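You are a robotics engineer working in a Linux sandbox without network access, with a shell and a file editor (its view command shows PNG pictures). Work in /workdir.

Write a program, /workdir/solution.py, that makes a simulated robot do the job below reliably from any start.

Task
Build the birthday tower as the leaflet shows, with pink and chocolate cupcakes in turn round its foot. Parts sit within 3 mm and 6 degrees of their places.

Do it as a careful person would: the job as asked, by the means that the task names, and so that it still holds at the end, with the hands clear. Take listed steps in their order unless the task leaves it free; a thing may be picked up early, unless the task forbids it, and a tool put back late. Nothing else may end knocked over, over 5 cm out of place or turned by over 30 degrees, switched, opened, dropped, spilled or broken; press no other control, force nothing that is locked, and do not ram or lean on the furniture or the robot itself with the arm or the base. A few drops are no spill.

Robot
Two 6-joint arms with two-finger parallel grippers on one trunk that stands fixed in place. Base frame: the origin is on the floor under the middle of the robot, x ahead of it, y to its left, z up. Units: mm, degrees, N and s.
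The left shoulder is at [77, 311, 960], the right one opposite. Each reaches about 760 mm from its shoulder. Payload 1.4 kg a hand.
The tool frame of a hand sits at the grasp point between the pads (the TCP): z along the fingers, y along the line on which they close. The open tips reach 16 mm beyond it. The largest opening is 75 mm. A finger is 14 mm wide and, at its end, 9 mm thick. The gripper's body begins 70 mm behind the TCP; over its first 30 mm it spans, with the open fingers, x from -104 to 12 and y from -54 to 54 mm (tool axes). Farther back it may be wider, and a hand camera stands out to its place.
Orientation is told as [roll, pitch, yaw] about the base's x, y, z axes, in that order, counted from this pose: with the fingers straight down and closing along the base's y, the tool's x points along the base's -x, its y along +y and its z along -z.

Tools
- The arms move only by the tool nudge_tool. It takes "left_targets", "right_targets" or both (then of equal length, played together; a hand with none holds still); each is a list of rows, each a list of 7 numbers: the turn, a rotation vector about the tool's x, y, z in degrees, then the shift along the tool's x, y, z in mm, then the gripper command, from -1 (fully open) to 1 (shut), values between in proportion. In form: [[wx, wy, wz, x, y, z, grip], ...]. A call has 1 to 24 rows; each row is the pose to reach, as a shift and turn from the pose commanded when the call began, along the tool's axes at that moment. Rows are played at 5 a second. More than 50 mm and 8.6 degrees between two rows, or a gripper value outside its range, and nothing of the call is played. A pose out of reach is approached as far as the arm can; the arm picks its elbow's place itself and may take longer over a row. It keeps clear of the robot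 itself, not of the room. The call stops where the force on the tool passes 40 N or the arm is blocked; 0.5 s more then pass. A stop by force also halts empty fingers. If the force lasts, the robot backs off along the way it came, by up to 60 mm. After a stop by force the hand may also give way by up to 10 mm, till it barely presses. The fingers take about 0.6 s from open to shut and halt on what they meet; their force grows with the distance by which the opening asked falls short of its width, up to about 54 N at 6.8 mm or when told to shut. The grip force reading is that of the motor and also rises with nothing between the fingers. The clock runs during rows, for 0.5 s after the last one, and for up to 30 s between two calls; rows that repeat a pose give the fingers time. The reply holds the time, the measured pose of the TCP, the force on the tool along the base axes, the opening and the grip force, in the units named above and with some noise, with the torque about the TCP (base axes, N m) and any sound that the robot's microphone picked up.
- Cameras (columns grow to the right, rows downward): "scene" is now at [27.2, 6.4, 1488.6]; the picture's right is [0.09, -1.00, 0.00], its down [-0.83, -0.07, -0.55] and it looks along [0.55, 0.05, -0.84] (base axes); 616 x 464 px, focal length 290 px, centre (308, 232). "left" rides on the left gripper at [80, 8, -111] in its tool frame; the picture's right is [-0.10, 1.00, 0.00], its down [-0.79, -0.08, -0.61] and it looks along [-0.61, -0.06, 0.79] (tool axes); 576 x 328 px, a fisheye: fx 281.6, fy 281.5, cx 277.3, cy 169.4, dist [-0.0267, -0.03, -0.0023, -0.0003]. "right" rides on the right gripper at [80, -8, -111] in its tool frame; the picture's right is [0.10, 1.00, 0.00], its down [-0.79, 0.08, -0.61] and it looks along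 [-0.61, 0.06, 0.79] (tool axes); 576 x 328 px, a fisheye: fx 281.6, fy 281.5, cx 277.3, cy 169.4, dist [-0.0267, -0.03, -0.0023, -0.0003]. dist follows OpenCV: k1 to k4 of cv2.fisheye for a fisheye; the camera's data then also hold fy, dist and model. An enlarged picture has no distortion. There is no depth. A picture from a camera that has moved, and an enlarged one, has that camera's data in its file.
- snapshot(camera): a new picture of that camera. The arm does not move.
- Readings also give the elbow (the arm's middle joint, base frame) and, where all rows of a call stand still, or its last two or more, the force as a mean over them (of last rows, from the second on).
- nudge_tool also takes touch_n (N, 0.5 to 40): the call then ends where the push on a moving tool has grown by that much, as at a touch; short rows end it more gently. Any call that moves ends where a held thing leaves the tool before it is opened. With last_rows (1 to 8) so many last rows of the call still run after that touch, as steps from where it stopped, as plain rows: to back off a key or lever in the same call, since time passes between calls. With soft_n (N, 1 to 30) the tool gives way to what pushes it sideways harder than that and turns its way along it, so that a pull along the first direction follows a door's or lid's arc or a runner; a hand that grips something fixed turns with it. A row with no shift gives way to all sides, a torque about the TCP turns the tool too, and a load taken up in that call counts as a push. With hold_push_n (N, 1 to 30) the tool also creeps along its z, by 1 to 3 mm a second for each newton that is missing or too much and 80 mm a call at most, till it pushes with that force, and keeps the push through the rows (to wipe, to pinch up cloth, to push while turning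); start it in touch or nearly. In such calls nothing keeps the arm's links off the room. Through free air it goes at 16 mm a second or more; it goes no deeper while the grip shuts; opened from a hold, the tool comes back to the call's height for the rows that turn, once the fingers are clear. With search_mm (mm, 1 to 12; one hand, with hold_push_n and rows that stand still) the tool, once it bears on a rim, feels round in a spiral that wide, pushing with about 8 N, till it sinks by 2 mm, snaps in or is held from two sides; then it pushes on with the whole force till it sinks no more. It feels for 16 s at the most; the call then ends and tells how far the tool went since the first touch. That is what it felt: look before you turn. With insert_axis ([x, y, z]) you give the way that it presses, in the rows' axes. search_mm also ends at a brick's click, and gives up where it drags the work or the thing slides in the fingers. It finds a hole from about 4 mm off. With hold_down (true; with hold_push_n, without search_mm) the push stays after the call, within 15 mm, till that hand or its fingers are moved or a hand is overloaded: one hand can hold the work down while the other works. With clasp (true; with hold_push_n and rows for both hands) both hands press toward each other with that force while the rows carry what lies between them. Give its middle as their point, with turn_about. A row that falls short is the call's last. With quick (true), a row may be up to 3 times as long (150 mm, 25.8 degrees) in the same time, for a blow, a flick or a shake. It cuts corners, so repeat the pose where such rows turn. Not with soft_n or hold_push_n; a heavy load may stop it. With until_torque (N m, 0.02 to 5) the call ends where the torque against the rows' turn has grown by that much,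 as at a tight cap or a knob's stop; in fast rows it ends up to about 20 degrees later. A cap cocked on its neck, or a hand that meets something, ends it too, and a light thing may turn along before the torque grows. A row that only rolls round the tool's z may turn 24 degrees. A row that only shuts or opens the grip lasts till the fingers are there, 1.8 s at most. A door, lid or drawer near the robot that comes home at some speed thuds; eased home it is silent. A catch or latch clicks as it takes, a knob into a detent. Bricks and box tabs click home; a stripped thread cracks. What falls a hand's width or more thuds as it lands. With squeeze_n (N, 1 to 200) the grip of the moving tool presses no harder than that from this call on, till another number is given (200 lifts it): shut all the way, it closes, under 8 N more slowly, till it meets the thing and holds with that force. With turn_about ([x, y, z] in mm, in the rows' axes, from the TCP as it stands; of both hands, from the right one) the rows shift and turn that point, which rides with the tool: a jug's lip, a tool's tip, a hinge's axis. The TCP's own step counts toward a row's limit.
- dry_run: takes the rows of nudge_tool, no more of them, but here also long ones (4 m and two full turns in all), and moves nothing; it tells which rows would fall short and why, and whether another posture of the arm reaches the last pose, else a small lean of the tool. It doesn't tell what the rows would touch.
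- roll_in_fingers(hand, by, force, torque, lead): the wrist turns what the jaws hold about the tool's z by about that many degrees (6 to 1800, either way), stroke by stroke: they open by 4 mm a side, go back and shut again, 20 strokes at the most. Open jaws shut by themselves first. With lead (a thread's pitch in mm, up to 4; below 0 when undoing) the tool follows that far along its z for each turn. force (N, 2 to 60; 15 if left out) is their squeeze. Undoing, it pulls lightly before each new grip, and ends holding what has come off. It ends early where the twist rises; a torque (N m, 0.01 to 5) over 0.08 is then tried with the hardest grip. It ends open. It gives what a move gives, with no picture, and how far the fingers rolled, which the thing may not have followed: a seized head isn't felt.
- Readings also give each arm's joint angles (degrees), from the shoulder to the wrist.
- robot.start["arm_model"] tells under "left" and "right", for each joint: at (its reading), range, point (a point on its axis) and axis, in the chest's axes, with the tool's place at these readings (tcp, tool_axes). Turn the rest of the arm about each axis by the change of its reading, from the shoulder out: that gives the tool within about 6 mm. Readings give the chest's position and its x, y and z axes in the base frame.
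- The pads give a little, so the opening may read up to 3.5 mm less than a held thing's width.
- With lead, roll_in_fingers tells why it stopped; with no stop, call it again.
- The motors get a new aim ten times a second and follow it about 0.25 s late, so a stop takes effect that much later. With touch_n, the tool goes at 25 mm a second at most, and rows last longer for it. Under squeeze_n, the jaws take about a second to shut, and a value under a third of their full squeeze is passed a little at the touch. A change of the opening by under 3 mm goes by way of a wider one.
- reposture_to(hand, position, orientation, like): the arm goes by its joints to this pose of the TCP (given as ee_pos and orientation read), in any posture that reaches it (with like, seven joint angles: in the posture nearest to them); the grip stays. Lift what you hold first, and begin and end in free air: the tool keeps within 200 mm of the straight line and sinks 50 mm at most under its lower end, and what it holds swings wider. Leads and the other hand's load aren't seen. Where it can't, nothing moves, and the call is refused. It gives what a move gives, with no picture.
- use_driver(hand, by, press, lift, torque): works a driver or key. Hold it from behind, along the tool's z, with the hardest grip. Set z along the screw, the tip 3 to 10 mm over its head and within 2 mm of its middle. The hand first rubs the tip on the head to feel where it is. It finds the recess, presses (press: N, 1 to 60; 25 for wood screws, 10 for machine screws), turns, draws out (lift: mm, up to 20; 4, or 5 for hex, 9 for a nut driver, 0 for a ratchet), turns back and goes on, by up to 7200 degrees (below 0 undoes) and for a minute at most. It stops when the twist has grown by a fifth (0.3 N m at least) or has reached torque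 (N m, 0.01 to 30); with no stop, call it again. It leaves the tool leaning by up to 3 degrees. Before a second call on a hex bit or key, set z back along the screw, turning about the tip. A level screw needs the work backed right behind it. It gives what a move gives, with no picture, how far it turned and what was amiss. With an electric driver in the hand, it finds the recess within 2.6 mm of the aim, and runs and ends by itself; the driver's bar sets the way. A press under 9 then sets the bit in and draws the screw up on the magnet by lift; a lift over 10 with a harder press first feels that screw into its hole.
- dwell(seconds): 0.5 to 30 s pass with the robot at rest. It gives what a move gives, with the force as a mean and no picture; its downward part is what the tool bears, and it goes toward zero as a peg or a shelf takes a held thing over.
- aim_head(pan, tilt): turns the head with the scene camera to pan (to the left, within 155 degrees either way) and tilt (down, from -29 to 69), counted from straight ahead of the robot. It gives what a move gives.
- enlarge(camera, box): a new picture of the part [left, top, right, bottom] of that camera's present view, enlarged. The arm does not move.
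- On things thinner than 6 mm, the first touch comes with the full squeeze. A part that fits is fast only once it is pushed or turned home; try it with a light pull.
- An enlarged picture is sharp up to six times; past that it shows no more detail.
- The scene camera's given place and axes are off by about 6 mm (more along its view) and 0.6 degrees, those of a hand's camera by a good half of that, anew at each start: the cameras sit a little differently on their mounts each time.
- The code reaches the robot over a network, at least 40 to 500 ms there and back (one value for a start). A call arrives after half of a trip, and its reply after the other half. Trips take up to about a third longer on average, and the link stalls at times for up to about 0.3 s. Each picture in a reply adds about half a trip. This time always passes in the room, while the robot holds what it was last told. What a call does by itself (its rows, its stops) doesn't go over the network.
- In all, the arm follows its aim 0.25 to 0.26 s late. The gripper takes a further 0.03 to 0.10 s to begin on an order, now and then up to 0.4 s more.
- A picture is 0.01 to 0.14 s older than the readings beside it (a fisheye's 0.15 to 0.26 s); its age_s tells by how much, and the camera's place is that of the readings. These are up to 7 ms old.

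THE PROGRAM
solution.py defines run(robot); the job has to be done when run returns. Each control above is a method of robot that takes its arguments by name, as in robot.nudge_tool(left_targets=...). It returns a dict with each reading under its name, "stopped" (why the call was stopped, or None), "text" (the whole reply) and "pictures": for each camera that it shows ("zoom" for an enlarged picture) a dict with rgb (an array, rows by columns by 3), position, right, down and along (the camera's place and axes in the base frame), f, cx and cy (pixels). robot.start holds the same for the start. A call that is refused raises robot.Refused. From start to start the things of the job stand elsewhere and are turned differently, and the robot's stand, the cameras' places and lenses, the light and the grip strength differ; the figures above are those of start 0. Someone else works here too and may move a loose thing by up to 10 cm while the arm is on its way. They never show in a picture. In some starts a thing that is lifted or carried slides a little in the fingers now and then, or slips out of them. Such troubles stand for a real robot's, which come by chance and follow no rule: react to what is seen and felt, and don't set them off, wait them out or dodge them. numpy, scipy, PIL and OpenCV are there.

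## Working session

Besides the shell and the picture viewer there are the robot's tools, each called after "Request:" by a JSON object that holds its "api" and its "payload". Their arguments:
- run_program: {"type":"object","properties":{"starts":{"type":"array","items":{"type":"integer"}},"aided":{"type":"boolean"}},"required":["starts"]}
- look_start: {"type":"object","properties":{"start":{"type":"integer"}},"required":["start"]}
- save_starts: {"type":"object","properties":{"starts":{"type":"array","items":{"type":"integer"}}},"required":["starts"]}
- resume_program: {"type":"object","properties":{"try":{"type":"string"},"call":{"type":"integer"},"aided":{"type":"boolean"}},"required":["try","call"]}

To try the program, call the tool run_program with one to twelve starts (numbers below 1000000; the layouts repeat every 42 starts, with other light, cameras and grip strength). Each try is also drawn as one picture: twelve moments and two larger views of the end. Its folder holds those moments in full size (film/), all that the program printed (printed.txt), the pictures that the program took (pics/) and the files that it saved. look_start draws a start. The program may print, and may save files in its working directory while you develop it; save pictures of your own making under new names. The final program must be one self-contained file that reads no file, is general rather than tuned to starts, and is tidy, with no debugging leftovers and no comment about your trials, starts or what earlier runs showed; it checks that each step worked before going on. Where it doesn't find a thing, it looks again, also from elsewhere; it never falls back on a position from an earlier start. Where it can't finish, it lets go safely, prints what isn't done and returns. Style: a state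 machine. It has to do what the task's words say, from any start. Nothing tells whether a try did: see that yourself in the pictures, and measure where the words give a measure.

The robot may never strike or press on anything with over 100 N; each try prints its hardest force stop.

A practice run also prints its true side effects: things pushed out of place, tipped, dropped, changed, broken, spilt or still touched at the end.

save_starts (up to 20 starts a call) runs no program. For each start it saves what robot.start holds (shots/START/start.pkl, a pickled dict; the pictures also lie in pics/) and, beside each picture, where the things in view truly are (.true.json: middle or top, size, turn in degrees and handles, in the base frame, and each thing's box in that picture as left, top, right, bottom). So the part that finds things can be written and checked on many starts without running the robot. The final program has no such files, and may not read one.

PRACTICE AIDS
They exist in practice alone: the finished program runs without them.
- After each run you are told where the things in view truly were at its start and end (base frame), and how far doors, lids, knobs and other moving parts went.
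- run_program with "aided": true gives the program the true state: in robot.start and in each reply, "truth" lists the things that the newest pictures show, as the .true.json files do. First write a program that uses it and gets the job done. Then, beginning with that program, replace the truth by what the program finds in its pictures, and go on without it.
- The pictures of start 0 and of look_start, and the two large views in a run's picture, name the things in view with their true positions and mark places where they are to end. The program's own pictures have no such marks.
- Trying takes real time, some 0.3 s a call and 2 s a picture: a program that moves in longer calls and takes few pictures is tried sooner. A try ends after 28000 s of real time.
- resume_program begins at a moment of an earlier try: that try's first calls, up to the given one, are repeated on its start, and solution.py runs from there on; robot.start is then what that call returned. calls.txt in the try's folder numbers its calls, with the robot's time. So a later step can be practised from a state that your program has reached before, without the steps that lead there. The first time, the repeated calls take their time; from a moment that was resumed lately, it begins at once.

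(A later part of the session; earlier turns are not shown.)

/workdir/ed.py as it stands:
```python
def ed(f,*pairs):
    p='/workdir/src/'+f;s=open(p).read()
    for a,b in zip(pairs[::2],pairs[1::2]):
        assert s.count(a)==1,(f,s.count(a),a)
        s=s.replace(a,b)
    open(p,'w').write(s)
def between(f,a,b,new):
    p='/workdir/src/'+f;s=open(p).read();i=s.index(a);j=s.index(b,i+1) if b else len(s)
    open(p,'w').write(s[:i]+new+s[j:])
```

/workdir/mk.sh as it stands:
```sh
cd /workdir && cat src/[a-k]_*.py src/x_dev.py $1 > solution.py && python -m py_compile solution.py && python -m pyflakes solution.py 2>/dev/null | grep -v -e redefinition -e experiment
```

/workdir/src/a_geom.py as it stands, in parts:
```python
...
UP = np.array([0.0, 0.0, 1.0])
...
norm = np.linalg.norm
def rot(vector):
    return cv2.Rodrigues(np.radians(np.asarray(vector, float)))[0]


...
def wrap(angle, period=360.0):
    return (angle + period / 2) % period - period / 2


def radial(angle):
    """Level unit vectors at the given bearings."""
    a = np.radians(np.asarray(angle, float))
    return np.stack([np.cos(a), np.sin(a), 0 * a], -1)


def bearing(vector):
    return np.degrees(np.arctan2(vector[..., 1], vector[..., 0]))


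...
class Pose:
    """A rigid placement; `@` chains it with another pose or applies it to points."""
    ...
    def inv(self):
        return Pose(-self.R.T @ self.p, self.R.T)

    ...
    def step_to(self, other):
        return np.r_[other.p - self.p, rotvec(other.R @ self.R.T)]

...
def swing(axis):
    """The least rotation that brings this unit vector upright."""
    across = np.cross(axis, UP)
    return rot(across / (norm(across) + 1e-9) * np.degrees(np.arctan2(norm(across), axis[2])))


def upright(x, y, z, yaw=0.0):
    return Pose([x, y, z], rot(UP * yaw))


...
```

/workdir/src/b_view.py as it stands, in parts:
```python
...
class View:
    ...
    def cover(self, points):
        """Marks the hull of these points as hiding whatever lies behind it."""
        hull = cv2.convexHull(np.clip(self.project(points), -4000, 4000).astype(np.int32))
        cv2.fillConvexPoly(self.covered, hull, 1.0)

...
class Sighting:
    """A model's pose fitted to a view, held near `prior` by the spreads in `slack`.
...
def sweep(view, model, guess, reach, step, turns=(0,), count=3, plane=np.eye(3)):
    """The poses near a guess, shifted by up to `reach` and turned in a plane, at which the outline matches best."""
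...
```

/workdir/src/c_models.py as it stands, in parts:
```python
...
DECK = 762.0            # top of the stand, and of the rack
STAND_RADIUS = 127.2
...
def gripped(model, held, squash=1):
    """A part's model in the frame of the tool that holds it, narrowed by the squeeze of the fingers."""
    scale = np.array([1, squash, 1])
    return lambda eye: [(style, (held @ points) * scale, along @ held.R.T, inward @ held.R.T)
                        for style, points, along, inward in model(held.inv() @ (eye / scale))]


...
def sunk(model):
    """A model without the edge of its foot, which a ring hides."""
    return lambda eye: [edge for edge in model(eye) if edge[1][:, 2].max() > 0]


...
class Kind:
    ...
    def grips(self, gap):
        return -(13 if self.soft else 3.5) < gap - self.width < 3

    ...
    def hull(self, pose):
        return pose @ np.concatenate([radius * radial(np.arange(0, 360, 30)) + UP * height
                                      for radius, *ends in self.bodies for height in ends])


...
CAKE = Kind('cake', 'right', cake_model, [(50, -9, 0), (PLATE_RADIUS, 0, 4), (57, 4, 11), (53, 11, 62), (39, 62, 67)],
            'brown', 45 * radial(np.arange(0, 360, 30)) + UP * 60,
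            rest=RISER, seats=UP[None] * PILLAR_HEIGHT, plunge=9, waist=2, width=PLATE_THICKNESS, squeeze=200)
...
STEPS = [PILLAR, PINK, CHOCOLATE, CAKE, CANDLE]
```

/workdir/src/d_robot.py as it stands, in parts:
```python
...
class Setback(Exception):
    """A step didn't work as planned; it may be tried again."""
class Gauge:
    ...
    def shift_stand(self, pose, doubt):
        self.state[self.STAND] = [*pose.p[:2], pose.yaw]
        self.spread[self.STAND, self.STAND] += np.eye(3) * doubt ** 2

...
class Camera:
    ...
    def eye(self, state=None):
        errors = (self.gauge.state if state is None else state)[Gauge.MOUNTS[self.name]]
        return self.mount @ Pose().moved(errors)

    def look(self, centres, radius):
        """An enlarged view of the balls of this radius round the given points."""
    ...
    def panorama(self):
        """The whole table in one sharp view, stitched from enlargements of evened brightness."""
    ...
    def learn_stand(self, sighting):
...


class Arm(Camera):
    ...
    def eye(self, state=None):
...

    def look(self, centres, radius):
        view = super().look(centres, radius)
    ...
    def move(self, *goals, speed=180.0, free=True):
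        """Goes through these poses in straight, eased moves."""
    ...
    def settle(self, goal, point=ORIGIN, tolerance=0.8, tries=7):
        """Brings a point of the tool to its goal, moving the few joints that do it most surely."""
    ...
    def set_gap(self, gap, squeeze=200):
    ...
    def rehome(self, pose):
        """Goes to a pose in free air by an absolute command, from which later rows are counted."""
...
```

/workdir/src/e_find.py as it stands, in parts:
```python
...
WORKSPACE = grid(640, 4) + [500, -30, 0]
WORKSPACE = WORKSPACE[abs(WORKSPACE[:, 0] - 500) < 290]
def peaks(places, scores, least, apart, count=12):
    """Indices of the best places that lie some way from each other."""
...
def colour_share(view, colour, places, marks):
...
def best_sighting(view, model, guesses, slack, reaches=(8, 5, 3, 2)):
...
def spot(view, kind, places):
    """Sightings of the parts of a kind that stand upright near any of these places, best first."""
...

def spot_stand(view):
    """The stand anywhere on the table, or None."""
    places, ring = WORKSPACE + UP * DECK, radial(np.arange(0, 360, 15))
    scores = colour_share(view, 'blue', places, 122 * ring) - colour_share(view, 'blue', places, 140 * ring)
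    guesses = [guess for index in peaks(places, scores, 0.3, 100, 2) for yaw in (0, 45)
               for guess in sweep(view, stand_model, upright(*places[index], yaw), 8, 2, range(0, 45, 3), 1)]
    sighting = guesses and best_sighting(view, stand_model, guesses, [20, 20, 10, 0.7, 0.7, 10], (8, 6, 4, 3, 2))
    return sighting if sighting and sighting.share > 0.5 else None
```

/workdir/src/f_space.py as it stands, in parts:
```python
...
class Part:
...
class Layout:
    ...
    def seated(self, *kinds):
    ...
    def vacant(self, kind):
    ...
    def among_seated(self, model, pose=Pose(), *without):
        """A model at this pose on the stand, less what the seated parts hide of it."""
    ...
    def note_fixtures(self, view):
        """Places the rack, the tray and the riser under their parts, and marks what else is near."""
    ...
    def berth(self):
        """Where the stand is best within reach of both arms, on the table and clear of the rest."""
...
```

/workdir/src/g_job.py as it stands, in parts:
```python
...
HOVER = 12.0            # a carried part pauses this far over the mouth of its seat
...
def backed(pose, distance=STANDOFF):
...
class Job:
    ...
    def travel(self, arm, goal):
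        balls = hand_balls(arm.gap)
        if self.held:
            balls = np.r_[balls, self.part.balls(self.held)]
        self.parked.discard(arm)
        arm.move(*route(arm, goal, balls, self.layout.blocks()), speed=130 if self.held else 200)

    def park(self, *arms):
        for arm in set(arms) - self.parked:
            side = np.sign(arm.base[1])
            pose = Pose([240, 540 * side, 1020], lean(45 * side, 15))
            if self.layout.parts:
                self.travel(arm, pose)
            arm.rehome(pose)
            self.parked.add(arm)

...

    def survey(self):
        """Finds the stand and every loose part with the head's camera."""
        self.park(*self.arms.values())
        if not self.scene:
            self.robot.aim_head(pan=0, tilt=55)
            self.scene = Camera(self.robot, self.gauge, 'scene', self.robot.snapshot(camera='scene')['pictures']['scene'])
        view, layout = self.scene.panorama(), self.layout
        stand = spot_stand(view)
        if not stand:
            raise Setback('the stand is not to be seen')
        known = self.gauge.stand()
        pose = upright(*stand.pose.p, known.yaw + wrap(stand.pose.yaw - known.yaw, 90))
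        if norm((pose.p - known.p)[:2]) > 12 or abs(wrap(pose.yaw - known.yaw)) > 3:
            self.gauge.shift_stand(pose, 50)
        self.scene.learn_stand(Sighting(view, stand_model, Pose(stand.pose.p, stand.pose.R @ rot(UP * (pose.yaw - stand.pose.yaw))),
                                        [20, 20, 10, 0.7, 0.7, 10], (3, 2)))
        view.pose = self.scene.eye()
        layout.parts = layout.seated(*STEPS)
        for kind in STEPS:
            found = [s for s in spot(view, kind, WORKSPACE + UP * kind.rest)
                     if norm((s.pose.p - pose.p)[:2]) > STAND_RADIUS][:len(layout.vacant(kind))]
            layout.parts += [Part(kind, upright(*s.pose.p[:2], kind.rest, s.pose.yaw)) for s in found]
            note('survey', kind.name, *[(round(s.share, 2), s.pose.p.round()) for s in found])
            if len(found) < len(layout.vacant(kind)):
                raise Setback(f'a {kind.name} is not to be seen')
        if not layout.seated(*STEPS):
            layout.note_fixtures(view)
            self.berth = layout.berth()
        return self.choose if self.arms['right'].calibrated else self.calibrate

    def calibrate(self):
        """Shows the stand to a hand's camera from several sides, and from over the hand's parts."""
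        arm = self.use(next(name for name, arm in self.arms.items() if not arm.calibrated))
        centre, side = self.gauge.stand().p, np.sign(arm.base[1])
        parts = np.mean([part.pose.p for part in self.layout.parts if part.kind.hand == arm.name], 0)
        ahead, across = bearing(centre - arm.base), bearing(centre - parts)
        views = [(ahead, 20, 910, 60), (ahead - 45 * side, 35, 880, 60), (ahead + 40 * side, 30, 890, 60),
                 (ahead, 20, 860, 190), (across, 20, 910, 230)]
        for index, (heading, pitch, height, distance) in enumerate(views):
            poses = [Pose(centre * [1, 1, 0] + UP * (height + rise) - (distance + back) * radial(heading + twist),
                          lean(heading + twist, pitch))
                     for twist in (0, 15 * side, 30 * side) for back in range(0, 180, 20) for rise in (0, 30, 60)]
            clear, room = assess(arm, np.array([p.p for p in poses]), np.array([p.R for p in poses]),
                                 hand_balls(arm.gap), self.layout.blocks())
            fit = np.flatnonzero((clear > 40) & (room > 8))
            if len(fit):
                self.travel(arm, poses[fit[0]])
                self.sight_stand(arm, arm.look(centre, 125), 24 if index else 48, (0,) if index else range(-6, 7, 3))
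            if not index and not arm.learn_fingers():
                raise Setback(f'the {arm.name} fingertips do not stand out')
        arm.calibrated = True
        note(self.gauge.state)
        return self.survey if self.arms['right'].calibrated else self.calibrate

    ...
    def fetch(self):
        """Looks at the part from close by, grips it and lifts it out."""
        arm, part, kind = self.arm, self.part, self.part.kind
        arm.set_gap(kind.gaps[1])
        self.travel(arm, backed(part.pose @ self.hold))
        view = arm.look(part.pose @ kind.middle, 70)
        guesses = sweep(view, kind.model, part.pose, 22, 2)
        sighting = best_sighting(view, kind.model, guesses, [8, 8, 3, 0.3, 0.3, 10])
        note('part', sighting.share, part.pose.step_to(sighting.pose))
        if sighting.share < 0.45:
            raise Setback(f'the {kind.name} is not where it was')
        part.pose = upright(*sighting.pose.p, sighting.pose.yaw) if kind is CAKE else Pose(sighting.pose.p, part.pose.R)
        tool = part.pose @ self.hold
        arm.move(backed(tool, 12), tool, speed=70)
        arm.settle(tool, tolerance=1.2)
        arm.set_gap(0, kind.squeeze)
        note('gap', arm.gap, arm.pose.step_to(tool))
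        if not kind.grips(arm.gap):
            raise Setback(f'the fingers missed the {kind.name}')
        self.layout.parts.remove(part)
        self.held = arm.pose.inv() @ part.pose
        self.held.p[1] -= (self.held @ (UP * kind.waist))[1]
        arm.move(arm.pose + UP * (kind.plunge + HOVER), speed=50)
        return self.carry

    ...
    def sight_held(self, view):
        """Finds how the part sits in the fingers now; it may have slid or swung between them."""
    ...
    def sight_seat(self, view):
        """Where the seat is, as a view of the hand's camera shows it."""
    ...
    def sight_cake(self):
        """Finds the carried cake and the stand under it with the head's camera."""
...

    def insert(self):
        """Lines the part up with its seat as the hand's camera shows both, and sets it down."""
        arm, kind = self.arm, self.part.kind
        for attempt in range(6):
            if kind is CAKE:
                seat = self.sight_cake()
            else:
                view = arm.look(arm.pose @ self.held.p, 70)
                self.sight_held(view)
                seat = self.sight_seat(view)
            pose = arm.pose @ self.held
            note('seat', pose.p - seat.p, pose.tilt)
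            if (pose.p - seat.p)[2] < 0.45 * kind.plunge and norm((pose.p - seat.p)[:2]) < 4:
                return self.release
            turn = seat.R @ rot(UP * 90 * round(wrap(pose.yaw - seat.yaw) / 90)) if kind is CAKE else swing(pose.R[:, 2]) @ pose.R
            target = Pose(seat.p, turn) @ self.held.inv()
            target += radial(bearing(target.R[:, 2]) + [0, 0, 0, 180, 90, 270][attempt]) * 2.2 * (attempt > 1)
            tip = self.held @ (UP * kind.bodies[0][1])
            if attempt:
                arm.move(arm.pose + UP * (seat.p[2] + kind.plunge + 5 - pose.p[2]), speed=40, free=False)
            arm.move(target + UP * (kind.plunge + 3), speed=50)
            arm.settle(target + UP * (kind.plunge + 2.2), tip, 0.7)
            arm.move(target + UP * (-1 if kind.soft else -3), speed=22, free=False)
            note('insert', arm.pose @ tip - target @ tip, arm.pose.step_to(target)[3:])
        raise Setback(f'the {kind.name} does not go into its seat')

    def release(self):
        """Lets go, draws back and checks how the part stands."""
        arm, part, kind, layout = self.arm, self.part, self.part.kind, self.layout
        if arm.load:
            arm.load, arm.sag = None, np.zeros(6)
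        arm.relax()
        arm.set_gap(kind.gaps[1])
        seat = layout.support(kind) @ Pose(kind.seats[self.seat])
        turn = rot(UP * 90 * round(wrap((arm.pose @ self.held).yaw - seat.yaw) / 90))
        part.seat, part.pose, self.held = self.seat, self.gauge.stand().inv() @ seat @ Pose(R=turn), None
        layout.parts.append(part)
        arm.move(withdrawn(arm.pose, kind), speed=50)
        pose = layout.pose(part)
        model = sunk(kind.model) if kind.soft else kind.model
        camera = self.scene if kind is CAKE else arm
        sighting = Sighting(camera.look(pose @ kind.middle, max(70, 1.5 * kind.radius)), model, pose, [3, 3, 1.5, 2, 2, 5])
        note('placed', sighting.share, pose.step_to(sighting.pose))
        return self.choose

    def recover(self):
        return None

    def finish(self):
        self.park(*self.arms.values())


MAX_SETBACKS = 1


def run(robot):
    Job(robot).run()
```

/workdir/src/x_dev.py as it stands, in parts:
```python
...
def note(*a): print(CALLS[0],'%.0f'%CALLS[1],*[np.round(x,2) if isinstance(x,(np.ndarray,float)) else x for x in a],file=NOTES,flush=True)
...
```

```bash
cd /workdir; export OMP_NUM_THREADS=1; python - <<'E'
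from ed import *
between('e_find.py','def spot_stand',None,'''def spot_stand(view, model, yaw):
    """The stand anywhere on the table, within 45 degrees of this turn; or None."""
    places, ring = WORKSPACE + UP * DECK, radial(np.arange(0, 360, 15))
    scores = colour_share(view, 'blue', places, 122 * ring) - colour_share(view, 'blue', places, 140 * ring)
    guesses = [guess for index in peaks(places, scores, 0.2, 100, 2) for half in (-45, 0)
               for guess in sweep(view, model, upright(*places[index], yaw + half), 8, 2, range(0, 45, 3), 1)]
    sighting = guesses and best_sighting(view, model, guesses, [20, 20, 10, 0.7, 0.7, 10], (8, 6, 4, 3, 2))
    return sighting if sighting and sighting.share > 0.5 else None


''')
between('g_job.py','    def survey','    def calibrate','''    def survey(self):
        """Finds the stand and every loose part with the head's camera."""
        self.park(*self.arms.values())
        if not self.scene:
            self.robot.aim_head(pan=0, tilt=55)
            self.scene = Camera(self.robot, self.gauge, 'scene', self.robot.snapshot(camera='scene')['pictures']['scene'])
        view, layout, known = self.scene.panorama(), self.layout, self.gauge.stand()
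        stand = spot_stand(view, layout.among_seated(stand_model), known.yaw)
        if not stand:
            raise Setback('the stand is not to be seen')
        note('survey stand', stand.share, known.step_to(stand.pose))
        if norm((stand.pose.p - known.p)[:2]) > 12 or abs(wrap(stand.pose.yaw - known.yaw)) > 3:
            self.gauge.shift_stand(stand.pose, 50)
        self.scene.learn_stand(stand)
        view.pose = self.scene.eye()
        parts = layout.seated(*STEPS)
        for part in parts:
            view.cover(part.kind.hull(layout.pose(part)))
        for kind in STEPS:
            missing = len(layout.vacant(kind)) - bool(self.held and self.part.kind is kind)
            found = [s for s in spot(view, kind, WORKSPACE + UP * kind.rest)
                     if norm((s.pose.p - stand.pose.p)[:2]) > STAND_RADIUS] if missing else []
            note('survey', kind.name, missing, *[(round(s.share, 2), s.pose.p.round()) for s in found])
            parts += [Part(kind, upright(*s.pose.p[:2], kind.rest, s.pose.yaw)) for s in found[:missing]]
            if len(found) < missing:
                raise Setback(f'a {kind.name} is not to be seen')
        layout.parts = parts
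        if not layout.seated(*STEPS) and not self.held:
            layout.note_fixtures(view)
            self.berth = layout.berth()
        return self.carry if self.held else self.choose if self.arms['right'].calibrated else self.calibrate

''')
ed('g_job.py','''        if self.held:
            balls = np.r_''','''        if self.held and arm is self.arm:
            balls = np.r_''',
'''        part.pose = upright(*sighting.pose.p, sighting.pose.yaw) if kind is CAKE else Pose(sighting.pose.p, part.pose.R)
''','''        moved, part.pose = norm(sighting.pose.p - part.pose.p) > 9, Pose(sighting.pose.p, part.pose.R)
        if moved:
            return self.choose
''',
'''            arm.rehome(pose)
''','''            if not (self.held and arm is self.arm):
                arm.rehome(pose)
''')
between('g_job.py','    def insert','    def release','''    def insert(self):
        """Lines the part up with its seat as a camera shows both, and sets it down."""
        arm, kind = self.arm, self.part.kind
        for attempt in range(5):
            if kind is CAKE:
                seat = self.sight_cake()
            else:
                view = arm.look(arm.pose @ self.held.p, 70)
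                self.sight_held(view)
                before, seat = self.sight_grip(view), self.sight_seat(view)
            pose = arm.pose @ self.held
            note('seat', pose.p - seat.p, pose.tilt)
            turn = seat.R @ rot(UP * 90 * round(wrap(pose.yaw - seat.yaw) / 90)) if kind is CAKE else swing(pose.R[:, 2]) @ pose.R
            target = Pose(seat.p, turn) @ self.held.inv()
            aim = target + radial(bearing(target.R[:, 2]) + [0, 0, 180, 0, 90][attempt]) * 2.0 * (attempt > 1)
            tip = self.held @ (UP * kind.bodies[0][1])
            arm.move(aim + UP * (kind.plunge + 3), speed=50)
            arm.settle(aim + UP * (kind.plunge + 2.2), tip, 0.7)
            arm.move(aim + UP * (-1 if kind.soft else -3), speed=22, free=False)
            miss = arm.pose @ tip - target @ tip
            note('insert', miss, arm.pose.step_to(target)[3:])
            if miss[2] < 0.45 * kind.plunge and norm(miss[:2]) < 4.5:
                if kind is CAKE:
                    return self.release
                after = self.sight_grip(arm.look(arm.pose @ self.held.p, 70))
                note('grip', before, after)
                if after[0] > before[0] - 0.2 and after[1] - before[1] < 0.35 * kind.plunge:
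                    return self.release
            arm.move(arm.pose + UP * (kind.plunge + HOVER - miss[2]), speed=40, free=False)
        raise Setback(f'the {kind.name} does not go into its seat')

    def sight_grip(self, view):
        """How well the held part shows where it should, and how far it has ridden up in the fingers."""
        kind, tool = self.part.kind, self.arm.pose
        model = gripped(sunk(kind.model), self.held, self.arm.gap / kind.width if kind.soft else 1)
        sighting = Sighting(view, model, tool, [0.7, 0.7, 4, 2, 2, 0.5], (12, 8, 5, 3, 2))
        return sighting.share, (sighting.pose.p - tool.p)[2]

''')
between('g_job.py','    def recover','    def finish','''    def recover(self):
        """Backs the hand out of the work, with what it still holds, so that all can be looked at anew."""
        arm = self.arm
        if self.held and not self.part.kind.grips(arm.gap):
            self.held = arm.load = None
        if self.held:
            arm.move(arm.pose + UP * 25, speed=50)
        elif arm and arm not in self.parked:
            arm.set_gap(min(arm.gap + 15, arm.OPENING))
            arm.move(backed(arm.pose, 30), speed=50)
        return self.survey

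''')
ed('g_job.py','MAX_SETBACKS = 1','MAX_SETBACKS = 5')
E
sh mk.sh
```

```text
(no output)
```

Request:
{"api": "run_program", "payload": {"starts": [0,1,3,4,5,6,7,8,9,10,11,12]}}

```text
start 0: the program ran to its end; ended at 572 s after 313 calls; force stops 0; side effects: none; picture: runs/031_start0/film.png
truly, at the start (base frame, mm): blue tower stand middle [583.0, 4.0, 759.0], turned -78.0 degrees; pink cupcake middle [454.0, 364.0, 769.0], turned 49.0 degrees; chocolate cupcake middle [457.0, 266.0, 769.0], turned 42.0 degrees; pink cupcake middle [533.0, 259.0, 769.0], turned 89.0 degrees; chocolate cupcake middle [540.0, 337.0, 769.0], turned 136.0 degrees; pink cupcake middle [616.0, 330.0, 769.0], turned -177.0 degrees; chocolate cupcake middle [609.0, 252.0, 769.0], turned -130.0 degrees; pink cupcake middle [691.0, 323.0, 769.0], turned -83.0 degrees; chocolate cupcake middle [684.0, 245.0, 769.0], turned -36.0 degrees; gold pillar middle [435.0, -209.0, 809.0], turned -75.0 degrees; striped candle middle [386.0, -222.0, 786.0], turned -75.0 degrees; gold pillar middle [447.0, -256.0, 809.0], turned -75.0 degrees; striped candle middle [399.0, -269.0, 786.0], turned -75.0 degrees; gold pillar middle [459.0, -302.0, 809.0], turned -75.0 degrees; striped candle middle [411.0, -315.0, 786.0], turned -75.0 degrees; gold pillar middle [472.0, -349.0, 809.0], turned -75.0 degrees
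truly, at the end (base frame, mm): blue tower stand middle [481.0, -1.0, 759.0], turned 56.0 degrees; pink cupcake middle [426.0, -82.0, 787.0], turned -147.0 degrees; chocolate cupcake middle [469.0, 337.0, 769.0], turned 41.0 degrees; pink cupcake middle [561.0, -54.0, 787.0], turned 126.0 degrees; chocolate cupcake middle [540.0, 337.0, 769.0], turned 136.0 degrees; pink cupcake middle [400.0, 56.0, 787.0], turned 127.0 degrees; chocolate cupcake middle [609.0, 252.0, 769.0], turned -130.0 degrees; pink cupcake middle [536.0, 82.0, 787.0], turned 174.0 degrees; chocolate cupcake middle [684.0, 245.0, 769.0], turned -36.0 degrees; gold pillar middle [437.0, -10.0, 809.0], turned 140.0 degrees; striped candle middle [385.0, -221.0, 786.0], turned -75.0 degrees; gold pillar middle [472.0, 43.0, 809.0], turned 126.0 degrees; striped candle middle [398.0, -268.0, 786.0], turned -75.0 degrees; gold pillar middle [489.0, -46.0, 809.0], turned 131.0 degrees; striped candle middle [411.0, -314.0, 786.0], turned -75.0 degrees; gold pillar middle [526.0, 7.0, 809.0], turned 93.0 degrees
Setback: the chocolate cupcake is not where it was.
Setback: a candle is not to be seen.
Setback: a candle is not to be seen.
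Setback: a candle is not to be seen.
Setback: a candle is not to be seen.

start 1: the program ran to its end; ended at 738 s after 409 calls; force stops 0; side effects: tw cake is still touched; picture: runs/031_start1/film.png
truly, at the start (base frame, mm): blue tower stand middle [373.0, -45.0, 759.0], turned -13.0 degrees; pink cupcake middle [317.0, 284.0, 769.0], turned -3.0 degrees; chocolate cupcake middle [313.0, 206.0, 769.0], turned 44.0 degrees; pink cupcake middle [389.0, 202.0, 769.0], turned 91.0 degrees; chocolate cupcake middle [393.0, 279.0, 769.0], turned 138.0 degrees; pink cupcake middle [469.0, 275.0, 769.0], turned -175.0 degrees; chocolate cupcake middle [459.0, 172.0, 769.0], turned -101.0 degrees; pink cupcake middle [549.0, 288.0, 769.0], turned 37.0 degrees; chocolate cupcake middle [541.0, 193.0, 769.0], turned -34.0 degrees; gold pillar middle [366.0, -261.0, 809.0], turned -100.0 degrees; striped candle middle [317.0, -252.0, 786.0], turned -100.0 degrees; gold pillar middle [358.0, -308.0, 809.0], turned -100.0 degrees; striped candle middle [309.0, -300.0, 786.0], turned -100.0 degrees; gold pillar middle [350.0, -355.0, 809.0], turned -100.0 degrees; striped candle middle [301.0, -347.0, 786.0], turned -100.0 degrees; gold pillar middle [342.0, -403.0, 809.0], turned -100.0 degrees
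truly, at the end (base frame, mm): blue tower stand middle [456.0, -21.0, 759.0], turned -34.0 degrees; pink cupcake middle [376.0, 33.0, 787.0], turned -146.0 degrees; chocolate cupcake middle [476.0, -116.0, 787.0], turned 171.0 degrees; pink cupcake middle [510.0, 61.0, 787.0], turned -73.0 degrees; chocolate cupcake middle [554.0, -1.0, 787.0], turned -31.0 degrees; pink cupcake middle [539.0, -74.0, 787.0], turned 92.0 degrees; chocolate cupcake middle [439.0, 76.0, 787.0], turned -156.0 degrees; pink cupcake middle [403.0, -101.0, 787.0], turned -150.0 degrees; chocolate cupcake middle [361.0, -39.0, 787.0], turned -12.0 degrees; gold pillar middle [412.0, -29.0, 809.0], turned -88.0 degrees; striped candle middle [317.0, -253.0, 786.0], turned -100.0 degrees; gold pillar middle [466.0, -65.0, 809.0], turned -131.0 degrees; striped candle middle [309.0, -300.0, 786.0], turned -100.0 degrees; gold pillar middle [448.0, 24.0, 809.0], turned -117.0 degrees; striped candle middle [301.0, -347.0, 786.0], turned -100.0 degrees; gold pillar middle [501.0, -11.0, 809.0], turned -127.0 degrees
Setback: the left arm was held up: out of reach.
Setback: the left arm was held up: out of reach.
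Setback: the left arm was held up: out of reach.
Setback: the stand is not where it was.
Setback: a candle is not to be seen.

start 3: the program ran to its end; ended at 760 s after 357 calls; force stops 0; side effects: none; picture: runs/031_start3/film.png
truly, at the start (base frame, mm): blue tower stand middle [496.0, -82.0, 759.0], turned 86.0 degrees; pink cupcake middle [378.0, 236.0, 769.0], turned 150.0 degrees; chocolate cupcake middle [410.0, 138.0, 769.0], turned 52.0 degrees; pink cupcake middle [486.0, 144.0, 769.0], turned 99.0 degrees; chocolate cupcake middle [480.0, 222.0, 769.0], turned 146.0 degrees; pink cupcake middle [555.0, 228.0, 769.0], turned -167.0 degrees; chocolate cupcake middle [563.0, 125.0, 769.0], turned -156.0 degrees; pink cupcake middle [639.0, 247.0, 769.0], turned -56.0 degrees; chocolate cupcake middle [641.0, 132.0, 769.0], turned -178.0 degrees; gold pillar middle [406.0, -294.0, 809.0], turned -94.0 degrees; striped candle middle [356.0, -291.0, 786.0], turned -94.0 degrees; gold pillar middle [403.0, -342.0, 809.0], turned -94.0 degrees; striped candle middle [353.0, -338.0, 786.0], turned -94.0 degrees; gold pillar middle [399.0, -390.0, 809.0], turned -94.0 degrees; striped candle middle [349.0, -386.0, 786.0], turned -94.0 degrees; gold pillar middle [396.0, -438.0, 809.0], turned -94.0 degrees
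truly, at the end (base frame, mm): blue tower stand middle [438.0, -75.0, 759.0], turned 131.0 degrees; pink cupcake middle [364.0, -139.0, 787.0], turned 97.0 degrees; chocolate cupcake middle [535.0, -83.0, 787.0], turned -108.0 degrees; pink cupcake middle [375.0, 0.0, 787.0], turned 85.0 degrees; chocolate cupcake middle [430.0, -173.0, 787.0], turned -120.0 degrees; pink cupcake middle [504.0, -150.0, 787.0], turned -12.0 degrees; chocolate cupcake middle [340.0, -67.0, 787.0], turned -140.0 degrees; pink cupcake middle [513.0, -12.0, 787.0], turned 117.0 degrees; chocolate cupcake middle [640.0, 131.0, 769.0], turned -178.0 degrees; gold pillar middle [442.0, -29.0, 809.0], turned 38.0 degrees; striped candle middle [356.0, -291.0, 786.0], turned -94.0 degrees; gold pillar middle [483.0, -77.0, 809.0], turned 36.0 degrees; striped candle middle [353.0, -338.0, 786.0], turned -94.0 degrees; gold pillar middle [393.0, -71.0, 809.0], turned 46.0 degrees; striped candle middle [349.0, -386.0, 786.0], turned -94.0 degrees; gold pillar middle [436.0, -120.0, 809.0], turned -1.0 degrees
Setback: no grip on a chocolate cupcake has room.
Setback: a candle is not to be seen.
Setback: a candle is not to be seen.
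Setback: a candle is not to be seen.
Setback: a candle is not to be seen.

start 4: the program ran to its end; ended at 912 s after 517 calls; force stops 0; side effects: none; picture: runs/031_start4/film.png
truly, at the start (base frame, mm): blue tower stand middle [528.0, 56.0, 759.0], turned 8.0 degrees; pink cupcake middle [419.0, 403.0, 769.0], turned -7.0 degrees; chocolate cupcake middle [409.0, 326.0, 769.0], turned 40.0 degrees; pink cupcake middle [484.0, 316.0, 769.0], turned 87.0 degrees; chocolate cupcake middle [495.0, 393.0, 769.0], turned 134.0 degrees; pink cupcake middle [570.0, 384.0, 769.0], turned -179.0 degrees; chocolate cupcake middle [560.0, 306.0, 769.0], turned -132.0 degrees; pink cupcake middle [663.0, 394.0, 769.0], turned 40.0 degrees; chocolate cupcake middle [635.0, 296.0, 769.0], turned -38.0 degrees; gold pillar middle [458.0, -170.0, 809.0], turned -94.0 degrees; striped candle middle [409.0, -167.0, 786.0], turned -94.0 degrees; gold pillar middle [455.0, -218.0, 809.0], turned -94.0 degrees; striped candle middle [406.0, -215.0, 786.0], turned -94.0 degrees; gold pillar middle [452.0, -266.0, 809.0], turned -94.0 degrees; striped candle middle [403.0, -263.0, 786.0], turned -94.0 degrees; gold pillar middle [449.0, -314.0, 809.0], turned -94.0 degrees
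truly, at the end (base frame, mm): blue tower stand middle [480.0, 4.0, 759.0], turned 49.0 degrees; pink cupcake middle [416.0, -72.0, 787.0], turned -33.0 degrees; pink cupcake middle [405.0, 67.0, 787.0], turned 161.0 degrees; chocolate cupcake middle [487.0, -96.0, 787.0], turned -151.0 degrees; pink cupcake middle [555.0, -62.0, 787.0], turned -35.0 degrees; chocolate cupcake middle [382.0, -4.0, 787.0], turned -132.0 degrees; pink cupcake middle [545.0, 78.0, 787.0], turned -160.0 degrees; chocolate cupcake middle [474.0, 102.0, 787.0], turned -121.0 degrees; gold pillar middle [484.0, -41.0, 809.0], turned -41.0 degrees; striped candle middle [452.0, 2.0, 948.0], turned -74.0 degrees; gold pillar middle [435.0, 0.0, 809.0], turned -66.0 degrees; striped candle middle [483.0, -24.0, 948.0], turned -78.0 degrees; gold pillar middle [525.0, 7.0, 809.0], turned -71.0 degrees; striped candle middle [479.0, 32.0, 948.0], turned -63.0 degrees; gold pillar middle [477.0, 49.0, 809.0], turned -57.0 degrees; striped candle middle [509.0, 7.0, 948.0], turned -58.0 degrees

start 5: the program ran to its end; ended at 460 s after 193 calls; force stops 0; side effects: none; picture: runs/031_start5/film.png
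truly, at the start (base frame, mm): blue tower stand middle [495.0, 41.0, 759.0], turned -85.0 degrees; pink cupcake middle [339.0, 331.0, 769.0], turned 0.0 degrees; chocolate cupcake middle [379.0, 263.0, 769.0], turned 59.0 degrees; pink cupcake middle [453.0, 280.0, 769.0], turned 106.0 degrees; chocolate cupcake middle [436.0, 356.0, 769.0], turned 153.0 degrees; pink cupcake middle [511.0, 372.0, 769.0], turned -160.0 degrees; chocolate cupcake middle [527.0, 296.0, 769.0], turned -113.0 degrees; pink cupcake middle [585.0, 388.0, 769.0], turned -66.0 degrees; chocolate cupcake middle [602.0, 312.0, 769.0], turned -19.0 degrees; gold pillar middle [428.0, -194.0, 809.0], turned -106.0 degrees; striped candle middle [380.0, -179.0, 786.0], turned -106.0 degrees; gold pillar middle [415.0, -240.0, 809.0], turned -106.0 degrees; striped candle middle [367.0, -226.0, 786.0], turned -106.0 degrees; gold pillar middle [401.0, -286.0, 809.0], turned -106.0 degrees; striped candle middle [353.0, -272.0, 786.0], turned -106.0 degrees; gold pillar middle [388.0, -332.0, 809.0], turned -106.0 degrees
truly, at the end (base frame, mm): blue tower stand middle [429.0, 26.0, 759.0], turned -83.0 degrees; pink cupcake middle [339.0, 331.0, 769.0], turned 0.0 degrees; chocolate cupcake middle [379.0, 263.0, 769.0], turned 59.0 degrees; pink cupcake middle [453.0, 280.0, 769.0], turned 106.0 degrees; chocolate cupcake middle [436.0, 356.0, 769.0], turned 153.0 degrees; pink cupcake middle [511.0, 372.0, 769.0], turned -160.0 degrees; chocolate cupcake middle [527.0, 296.0, 769.0], turned -113.0 degrees; pink cupcake middle [585.0, 388.0, 769.0], turned -66.0 degrees; chocolate cupcake middle [602.0, 312.0, 769.0], turned -19.0 degrees; gold pillar middle [401.0, -9.0, 809.0], turned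 -78.0 degrees; striped candle middle [380.0, -180.0, 786.0], turned -106.0 degrees; gold pillar middle [394.0, 54.0, 809.0], turned -92.0 degrees; striped candle middle [367.0, -226.0, 786.0], turned -106.0 degrees; gold pillar middle [465.0, -2.0, 809.0], turned -107.0 degrees; striped candle middle [353.0, -272.0, 786.0], turned -106.0 degrees; gold pillar middle [456.0, 62.0, 809.0], turned -99.0 degrees
Setback: the stand is not where it was.
Setback: the left arm was held up: out of reach.
Setback: the left arm was held up: out of reach.
Setback: a candle is not to be seen.
Setback: the left arm was held up: out of reach.

start 6: the program ran to its end; ended at 857 s after 465 calls; force stops 0; side effects: none; picture: runs/031_start6/film.png
truly, at the start (base frame, mm): blue tower stand middle [531.0, 29.0, 759.0], turned 91.0 degrees; pink cupcake middle [380.0, 338.0, 769.0], turned 1.0 degrees; chocolate cupcake middle [382.0, 260.0, 769.0], turned 48.0 degrees; pink cupcake middle [458.0, 261.0, 769.0], turned 95.0 degrees; chocolate cupcake middle [456.0, 339.0, 769.0], turned 142.0 degrees; pink cupcake middle [532.0, 341.0, 769.0], turned -171.0 degrees; chocolate cupcake middle [534.0, 263.0, 769.0], turned -124.0 degrees; pink cupcake middle [608.0, 343.0, 769.0], turned -77.0 degrees; chocolate cupcake middle [629.0, 265.0, 769.0], turned -124.0 degrees; gold pillar middle [407.0, -229.0, 809.0], turned -96.0 degrees; striped candle middle [358.0, -224.0, 786.0], turned -96.0 degrees; gold pillar middle [403.0, -276.0, 809.0], turned -96.0 degrees; striped candle middle [353.0, -271.0, 786.0], turned -96.0 degrees; gold pillar middle [398.0, -324.0, 809.0], turned -96.0 degrees; striped candle middle [348.0, -319.0, 786.0], turned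 -96.0 degrees; gold pillar middle [393.0, -372.0, 809.0], turned -96.0 degrees
truly, at the end (base frame, mm): blue tower stand middle [427.0, -12.0, 759.0], turned 136.0 degrees; pink cupcake middle [358.0, -83.0, 787.0], turned -15.0 degrees; chocolate cupcake middle [525.0, -12.0, 787.0], turned -125.0 degrees; pink cupcake middle [356.0, 56.0, 787.0], turned 170.0 degrees; chocolate cupcake middle [428.0, -109.0, 787.0], turned -130.0 degrees; pink cupcake middle [497.0, -82.0, 787.0], turned -40.0 degrees; chocolate cupcake middle [329.0, -13.0, 787.0], turned -116.0 degrees; pink cupcake middle [496.0, 57.0, 787.0], turned 33.0 degrees; chocolate cupcake middle [426.0, 88.0, 787.0], turned 152.0 degrees; gold pillar middle [428.0, -57.0, 809.0], turned -37.0 degrees; striped candle middle [399.0, -12.0, 948.0], turned -66.0 degrees; gold pillar middle [381.0, -13.0, 809.0], turned -67.0 degrees; striped candle middle [428.0, -39.0, 948.0], turned -71.0 degrees; gold pillar middle [472.0, -11.0, 809.0], turned -73.0 degrees; striped candle middle [427.0, 17.0, 948.0], turned -51.0 degrees; gold pillar middle [427.0, 33.0, 809.0], turned -89.0 degrees

start 7: the program ran to its end; ended at 889 s after 475 calls; force stops 0; side effects: none; picture: runs/031_start7/film.png
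truly, at the start (base frame, mm): blue tower stand middle [505.0, -45.0, 759.0], turned 90.0 degrees; pink cupcake middle [437.0, 281.0, 769.0], turned 8.0 degrees; chocolate cupcake middle [447.0, 204.0, 769.0], turned 55.0 degrees; pink cupcake middle [522.0, 214.0, 769.0], turned 102.0 degrees; chocolate cupcake middle [512.0, 291.0, 769.0], turned 149.0 degrees; pink cupcake middle [587.0, 301.0, 769.0], turned -164.0 degrees; chocolate cupcake middle [598.0, 224.0, 769.0], turned -117.0 degrees; pink cupcake middle [663.0, 311.0, 769.0], turned -70.0 degrees; chocolate cupcake middle [697.0, 215.0, 769.0], turned 83.0 degrees; gold pillar middle [487.0, -289.0, 809.0], turned -94.0 degrees; striped candle middle [437.0, -285.0, 786.0], turned -94.0 degrees; gold pillar middle [483.0, -337.0, 809.0], turned -94.0 degrees; striped candle middle [433.0, -333.0, 786.0], turned -94.0 degrees; gold pillar middle [480.0, -385.0, 809.0], turned -94.0 degrees; striped candle middle [430.0, -381.0, 786.0], turned -94.0 degrees; gold pillar middle [476.0, -433.0, 809.0], turned -94.0 degrees
truly, at the end (base frame, mm): blue tower stand middle [500.0, -9.0, 759.0], turned 140.0 degrees; pink cupcake middle [436.0, -84.0, 787.0], turned -50.0 degrees; chocolate cupcake middle [598.0, -2.0, 787.0], turned -111.0 degrees; pink cupcake middle [426.0, 53.0, 787.0], turned -171.0 degrees; chocolate cupcake middle [508.0, -107.0, 787.0], turned -105.0 degrees; pink cupcake middle [576.0, -73.0, 787.0], turned -3.0 degrees; chocolate cupcake middle [402.0, -18.0, 787.0], turned -103.0 degrees; pink cupcake middle [564.0, 65.0, 787.0], turned 108.0 degrees; chocolate cupcake middle [490.0, 90.0, 787.0], turned 50.0 degrees; gold pillar middle [496.0, 36.0, 809.0], turned 49.0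 degrees; striped candle middle [472.0, -11.0, 948.0], turned -58.0 degrees; gold pillar middle [546.0, -5.0, 809.0], turned 49.0 degrees; striped candle middle [502.0, -37.0, 948.0], turned -53.0 degrees; gold pillar middle [455.0, -13.0, 809.0], turned 55.0 degrees; striped candle middle [528.0, -6.0, 948.0], turned -51.0 degrees; gold pillar middle [504.0, -54.0, 809.0], turned 11.0 degrees

start 8: the program ran to its end; ended at 971 s after 483 calls; force stops 0; side effects: none; picture: runs/031_start8/film.png
truly, at the start (base frame, mm): blue tower stand middle [629.0, -53.0, 759.0], turned -175.0 degrees; pink cupcake middle [454.0, 242.0, 769.0], turned 1.0 degrees; chocolate cupcake middle [441.0, 171.0, 769.0], turned 81.0 degrees; pink cupcake middle [532.0, 166.0, 769.0], turned 95.0 degrees; chocolate cupcake middle [530.0, 244.0, 769.0], turned 142.0 degrees; pink cupcake middle [606.0, 246.0, 769.0], turned -171.0 degrees; chocolate cupcake middle [608.0, 168.0, 769.0], turned -124.0 degrees; pink cupcake middle [692.0, 272.0, 769.0], turned 49.0 degrees; chocolate cupcake middle [684.0, 170.0, 769.0], turned -30.0 degrees; gold pillar middle [490.0, -246.0, 809.0], turned -86.0 degrees; striped candle middle [440.0, -250.0, 786.0], turned -86.0 degrees; gold pillar middle [493.0, -294.0, 809.0], turned -86.0 degrees; striped candle middle [443.0, -298.0, 786.0], turned -86.0 degrees; gold pillar middle [496.0, -342.0, 809.0], turned -86.0 degrees; striped candle middle [446.0, -345.0, 786.0], turned -86.0 degrees; gold pillar middle [499.0, -390.0, 809.0], turned -86.0 degrees
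truly, at the end (base frame, mm): blue tower stand middle [524.0, -55.0, 759.0], turned -132.0 degrees; pink cupcake middle [451.0, 10.0, 787.0], turned 52.0 degrees; chocolate cupcake middle [622.0, -52.0, 787.0], turned -74.0 degrees; pink cupcake middle [457.0, -128.0, 787.0], turned 98.0 degrees; chocolate cupcake middle [527.0, -153.0, 787.0], turned -118.0 degrees; pink cupcake middle [598.0, -122.0, 787.0], turned -11.0 degrees; chocolate cupcake middle [426.0, -58.0, 787.0], turned -107.0 degrees; pink cupcake middle [589.0, 17.0, 787.0], turned -138.0 degrees; chocolate cupcake middle [519.0, 41.0, 787.0], turned -79.0 degrees; gold pillar middle [521.0, -10.0, 809.0], turned 25.0 degrees; striped candle middle [552.0, -53.0, 948.0], turned -69.0 degrees; gold pillar middle [569.0, -52.0, 809.0], turned 24.0 degrees; striped candle middle [522.0, -26.0, 948.0], turned -54.0 degrees; gold pillar middle [479.0, -58.0, 809.0], turned 35.0 degrees; striped candle middle [525.0, -83.0, 948.0], turned -52.0 degrees; gold pillar middle [526.0, -100.0, 809.0], turned -8.0 degrees
Setback: the pink cupcake is not where it was.

start 9: the program ran to its end; ended at 792 s after 438 calls; force stops 0; side effects: none; picture: runs/031_start9/film.png
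truly, at the start (base frame, mm): blue tower stand middle [563.0, -50.0, 759.0], turned 8.0 degrees; pink cupcake middle [455.0, 315.0, 769.0], turned 79.0 degrees; chocolate cupcake middle [450.0, 226.0, 769.0], turned -31.0 degrees; pink cupcake middle [537.0, 208.0, 769.0], turned 86.0 degrees; chocolate cupcake middle [543.0, 305.0, 769.0], turned 78.0 degrees; pink cupcake middle [623.0, 298.0, 769.0], turned 82.0 degrees; chocolate cupcake middle [612.0, 198.0, 769.0], turned -133.0 degrees; pink cupcake middle [699.0, 264.0, 769.0], turned -86.0 degrees; chocolate cupcake middle [688.0, 187.0, 769.0], turned -39.0 degrees; gold pillar middle [499.0, -249.0, 809.0], turned -78.0 degrees; striped candle middle [450.0, -260.0, 786.0], turned -78.0 degrees; gold pillar middle [509.0, -296.0, 809.0], turned -78.0 degrees; striped candle middle [460.0, -307.0, 786.0], turned -78.0 degrees; gold pillar middle [519.0, -343.0, 809.0], turned -78.0 degrees; striped candle middle [470.0, -354.0, 786.0], turned -78.0 degrees; gold pillar middle [529.0, -390.0, 809.0], turned -78.0 degrees
truly, at the end (base frame, mm): blue tower stand middle [540.0, -15.0, 759.0], turned 52.0 degrees; pink cupcake middle [479.0, -94.0, 787.0], turned 15.0 degrees; chocolate cupcake middle [637.0, -4.0, 787.0], turned 170.0 degrees; pink cupcake middle [461.0, 44.0, 787.0], turned 74.0 degrees; chocolate cupcake middle [551.0, -112.0, 787.0], turned 179.0 degrees; pink cupcake middle [619.0, -74.0, 787.0], turned -131.0 degrees; chocolate cupcake middle [444.0, -27.0, 787.0], turned -118.0 degrees; pink cupcake middle [601.0, 60.0, 787.0], turned 75.0 degrees; chocolate cupcake middle [527.0, 80.0, 787.0], turned -81.0 degrees; gold pillar middle [534.0, 30.0, 809.0], turned 30.0 degrees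; striped candle middle [449.0, -260.0, 786.0], turned -78.0 degrees; gold pillar middle [585.0, -9.0, 809.0], turned 34.0 degrees; striped candle middle [459.0, -307.0, 786.0], turned -78.0 degrees; gold pillar middle [495.0, -21.0, 809.0], turned 48.0 degrees; striped candle middle [469.0, -354.0, 786.0], turned -78.0 degrees; gold pillar middle [546.0, -60.0, 809.0], turned 5.0 degrees
Setback: the right arm was held up: stopped in row 13 (right hand): the held thing left the tool; the commanded pose is now the measured one.
Setback: a cake is not to be seen.
Setback: a cake is not to be seen.
Setback: a cake is not to be seen.
Setback: a cake is not to be seen.

start 10: the program ran to its end; ended at 769 s after 398 calls; force stops 0; side effects: none; picture: runs/031_start10/film.png
truly, at the start (base frame, mm): blue tower stand middle [482.0, 95.0, 759.0], turned 175.0 degrees; pink cupcake middle [396.0, 421.0, 769.0], turned 3.0 degrees; chocolate cupcake middle [386.0, 335.0, 769.0], turned -101.0 degrees; pink cupcake middle [476.0, 347.0, 769.0], turned 97.0 degrees; chocolate cupcake middle [472.0, 425.0, 769.0], turned 144.0 degrees; pink cupcake middle [548.0, 429.0, 769.0], turned -169.0 degrees; chocolate cupcake middle [552.0, 351.0, 769.0], turned -122.0 degrees; pink cupcake middle [624.0, 433.0, 769.0], turned -75.0 degrees; chocolate cupcake middle [628.0, 355.0, 769.0], turned -28.0 degrees; gold pillar middle [415.0, -129.0, 809.0], turned -103.0 degrees; striped candle middle [366.0, -117.0, 786.0], turned -103.0 degrees; gold pillar middle [403.0, -175.0, 809.0], turned -103.0 degrees; striped candle middle [355.0, -164.0, 786.0], turned -103.0 degrees; gold pillar middle [392.0, -222.0, 809.0], turned -103.0 degrees; striped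 candle middle [344.0, -210.0, 786.0], turned -103.0 degrees; gold pillar middle [381.0, -269.0, 809.0], turned -103.0 degrees
truly, at the end (base frame, mm): blue tower stand middle [440.0, 71.0, 759.0], turned 153.0 degrees; pink cupcake middle [353.0, 117.0, 787.0], turned -56.0 degrees; chocolate cupcake middle [472.0, -23.0, 787.0], turned 4.0 degrees; pink cupcake middle [487.0, 157.0, 787.0], turned -83.0 degrees; chocolate cupcake middle [535.0, 102.0, 787.0], turned -35.0 degrees; pink cupcake middle [530.0, 26.0, 787.0], turned -20.0 degrees; chocolate cupcake middle [410.0, 164.0, 787.0], turned 159.0 degrees; pink cupcake middle [397.0, -17.0, 787.0], turned 31.0 degrees; chocolate cupcake middle [346.0, 42.0, 787.0], turned -17.0 degrees; gold pillar middle [398.0, 58.0, 809.0], turned -108.0 degrees; striped candle middle [366.0, -117.0, 786.0], turned -103.0 degrees; gold pillar middle [455.0, 28.0, 809.0], turned -128.0 degrees; striped candle middle [355.0, -164.0, 786.0], turned -103.0 degrees; gold pillar middle [427.0, 115.0, 809.0], turned -125.0 degrees; striped candle middle [344.0, -211.0, 786.0], turned -103.0 degrees; gold pillar middle [484.0, 85.0, 809.0], turned -123.0 degrees
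Setback: the right arm was held up: out of reach.
Setback: a candle is not to be seen.
Setback: a candle is not to be seen.
Setback: a candle is not to be seen.
Setback: a candle is not to be seen.

start 11: the program ran to its end; ended at 821 s after 477 calls; force stops 0; side effects: none; picture: runs/031_start11/film.png
truly, at the start (base frame, mm): blue tower stand middle [493.0, 18.0, 759.0], turned -96.0 degrees; pink cupcake middle [413.0, 308.0, 769.0], turned 0.0 degrees; chocolate cupcake middle [427.0, 237.0, 769.0], turned -90.0 degrees; pink cupcake middle [489.0, 229.0, 769.0], turned 94.0 degrees; chocolate cupcake middle [489.0, 307.0, 769.0], turned 141.0 degrees; pink cupcake middle [565.0, 307.0, 769.0], turned -172.0 degrees; chocolate cupcake middle [565.0, 229.0, 769.0], turned -125.0 degrees; pink cupcake middle [641.0, 306.0, 769.0], turned -78.0 degrees; chocolate cupcake middle [641.0, 228.0, 769.0], turned -31.0 degrees; gold pillar middle [471.0, -228.0, 809.0], turned -98.0 degrees; striped candle middle [421.0, -221.0, 786.0], turned -98.0 degrees; gold pillar middle [464.0, -275.0, 809.0], turned -98.0 degrees; striped candle middle [415.0, -268.0, 786.0], turned -98.0 degrees; gold pillar middle [458.0, -323.0, 809.0], turned -98.0 degrees; striped candle middle [408.0, -316.0, 786.0], turned -98.0 degrees; gold pillar middle [451.0, -370.0, 809.0], turned -98.0 degrees
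truly, at the end (base frame, mm): blue tower stand middle [502.0, 3.0, 759.0], turned -120.0 degrees; pink cupcake middle [417.0, 52.0, 787.0], turned -47.0 degrees; chocolate cupcake middle [528.0, -93.0, 787.0], turned 30.0 degrees; pink cupcake middle [549.0, 87.0, 787.0], turned -130.0 degrees; pink cupcake middle [587.0, -47.0, 787.0], turned 90.0 degrees; chocolate cupcake middle [477.0, 99.0, 787.0], turned 171.0 degrees; pink cupcake middle [454.0, -83.0, 787.0], turned 22.0 degrees; chocolate cupcake middle [408.0, -21.0, 787.0], turned -7.0 degrees; gold pillar middle [458.0, -8.0, 809.0], turned -100.0 degrees; striped candle middle [475.0, -3.0, 948.0], turned -72.0 degrees; gold pillar middle [491.0, 48.0, 809.0], turned -128.0 degrees; striped candle middle [509.0, -24.0, 948.0], turned -77.0 degrees; gold pillar middle [514.0, -40.0, 809.0], turned -140.0 degrees; striped candle middle [496.0, 31.0, 948.0], turned -61.0 degrees; gold pillar middle [546.0, 15.0, 809.0], turned -130.0 degrees; striped candle middle [530.0, 11.0, 948.0], turned -56.0 degrees

start 12: the program ran to its end; ended at 597 s after 325 calls; force stops 0; side effects: tw cupcake6 is still touched; picture: runs/031_start12/film.png
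truly, at the start (base frame, mm): blue tower stand middle [515.0, 13.0, 759.0], turned -93.0 degrees; pink cupcake middle [401.0, 309.0, 769.0], turned -20.0 degrees; chocolate cupcake middle [414.0, 220.0, 769.0], turned 46.0 degrees; pink cupcake middle [490.0, 218.0, 769.0], turned 93.0 degrees; chocolate cupcake middle [492.0, 296.0, 769.0], turned 140.0 degrees; pink cupcake middle [568.0, 309.0, 769.0], turned -97.0 degrees; chocolate cupcake middle [563.0, 192.0, 769.0], turned -164.0 degrees; pink cupcake middle [644.0, 293.0, 769.0], turned -79.0 degrees; chocolate cupcake middle [642.0, 215.0, 769.0], turned -32.0 degrees; gold pillar middle [497.0, -224.0, 809.0], turned -116.0 degrees; striped candle middle [452.0, -202.0, 786.0], turned -116.0 degrees; gold pillar middle [476.0, -267.0, 809.0], turned -116.0 degrees; striped candle middle [431.0, -246.0, 786.0], turned -116.0 degrees; gold pillar middle [456.0, -310.0, 809.0], turned -116.0 degrees; striped candle middle [411.0, -289.0, 786.0], turned -116.0 degrees; gold pillar middle [435.0, -354.0, 809.0], turned -116.0 degrees
truly, at the end (base frame, mm): blue tower stand middle [479.0, 9.0, 759.0], turned 104.0 degrees; pink cupcake middle [572.0, 32.0, 787.0], turned 52.0 degrees; chocolate cupcake middle [414.0, 220.0, 769.0], turned 46.0 degrees; pink cupcake middle [502.0, -84.0, 787.0], turned -90.0 degrees; chocolate cupcake middle [492.0, 296.0, 769.0], turned 140.0 degrees; pink cupcake middle [454.0, 105.0, 787.0], turned -160.0 degrees; chocolate cupcake middle [563.0, 192.0, 769.0], turned -164.0 degrees; pink cupcake middle [244.0, 545.0, 1097.0], turned -33.0 degrees; chocolate cupcake middle [642.0, 215.0, 769.0], turned -32.0 degrees; gold pillar middle [502.0, 48.0, 809.0], turned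 107.0 degrees; striped candle middle [452.0, -203.0, 786.0], turned -116.0 degrees; gold pillar middle [517.0, -14.0, 809.0], turned 90.0 degrees; striped candle middle [431.0, -246.0, 786.0], turned -116.0 degrees; gold pillar middle [439.0, 33.0, 809.0], turned 80.0 degrees; striped candle middle [410.0, -290.0, 786.0], turned -116.0 degrees; gold pillar middle [456.0, -30.0, 809.0], turned 84.0 degrees
Setback: the pink cupcake does not go into its seat.
Setback: a candle is not to be seen.
Setback: a candle is not to be seen.
Setback: a candle is not to be seen.
Setback: a candle is not to be seen.
```

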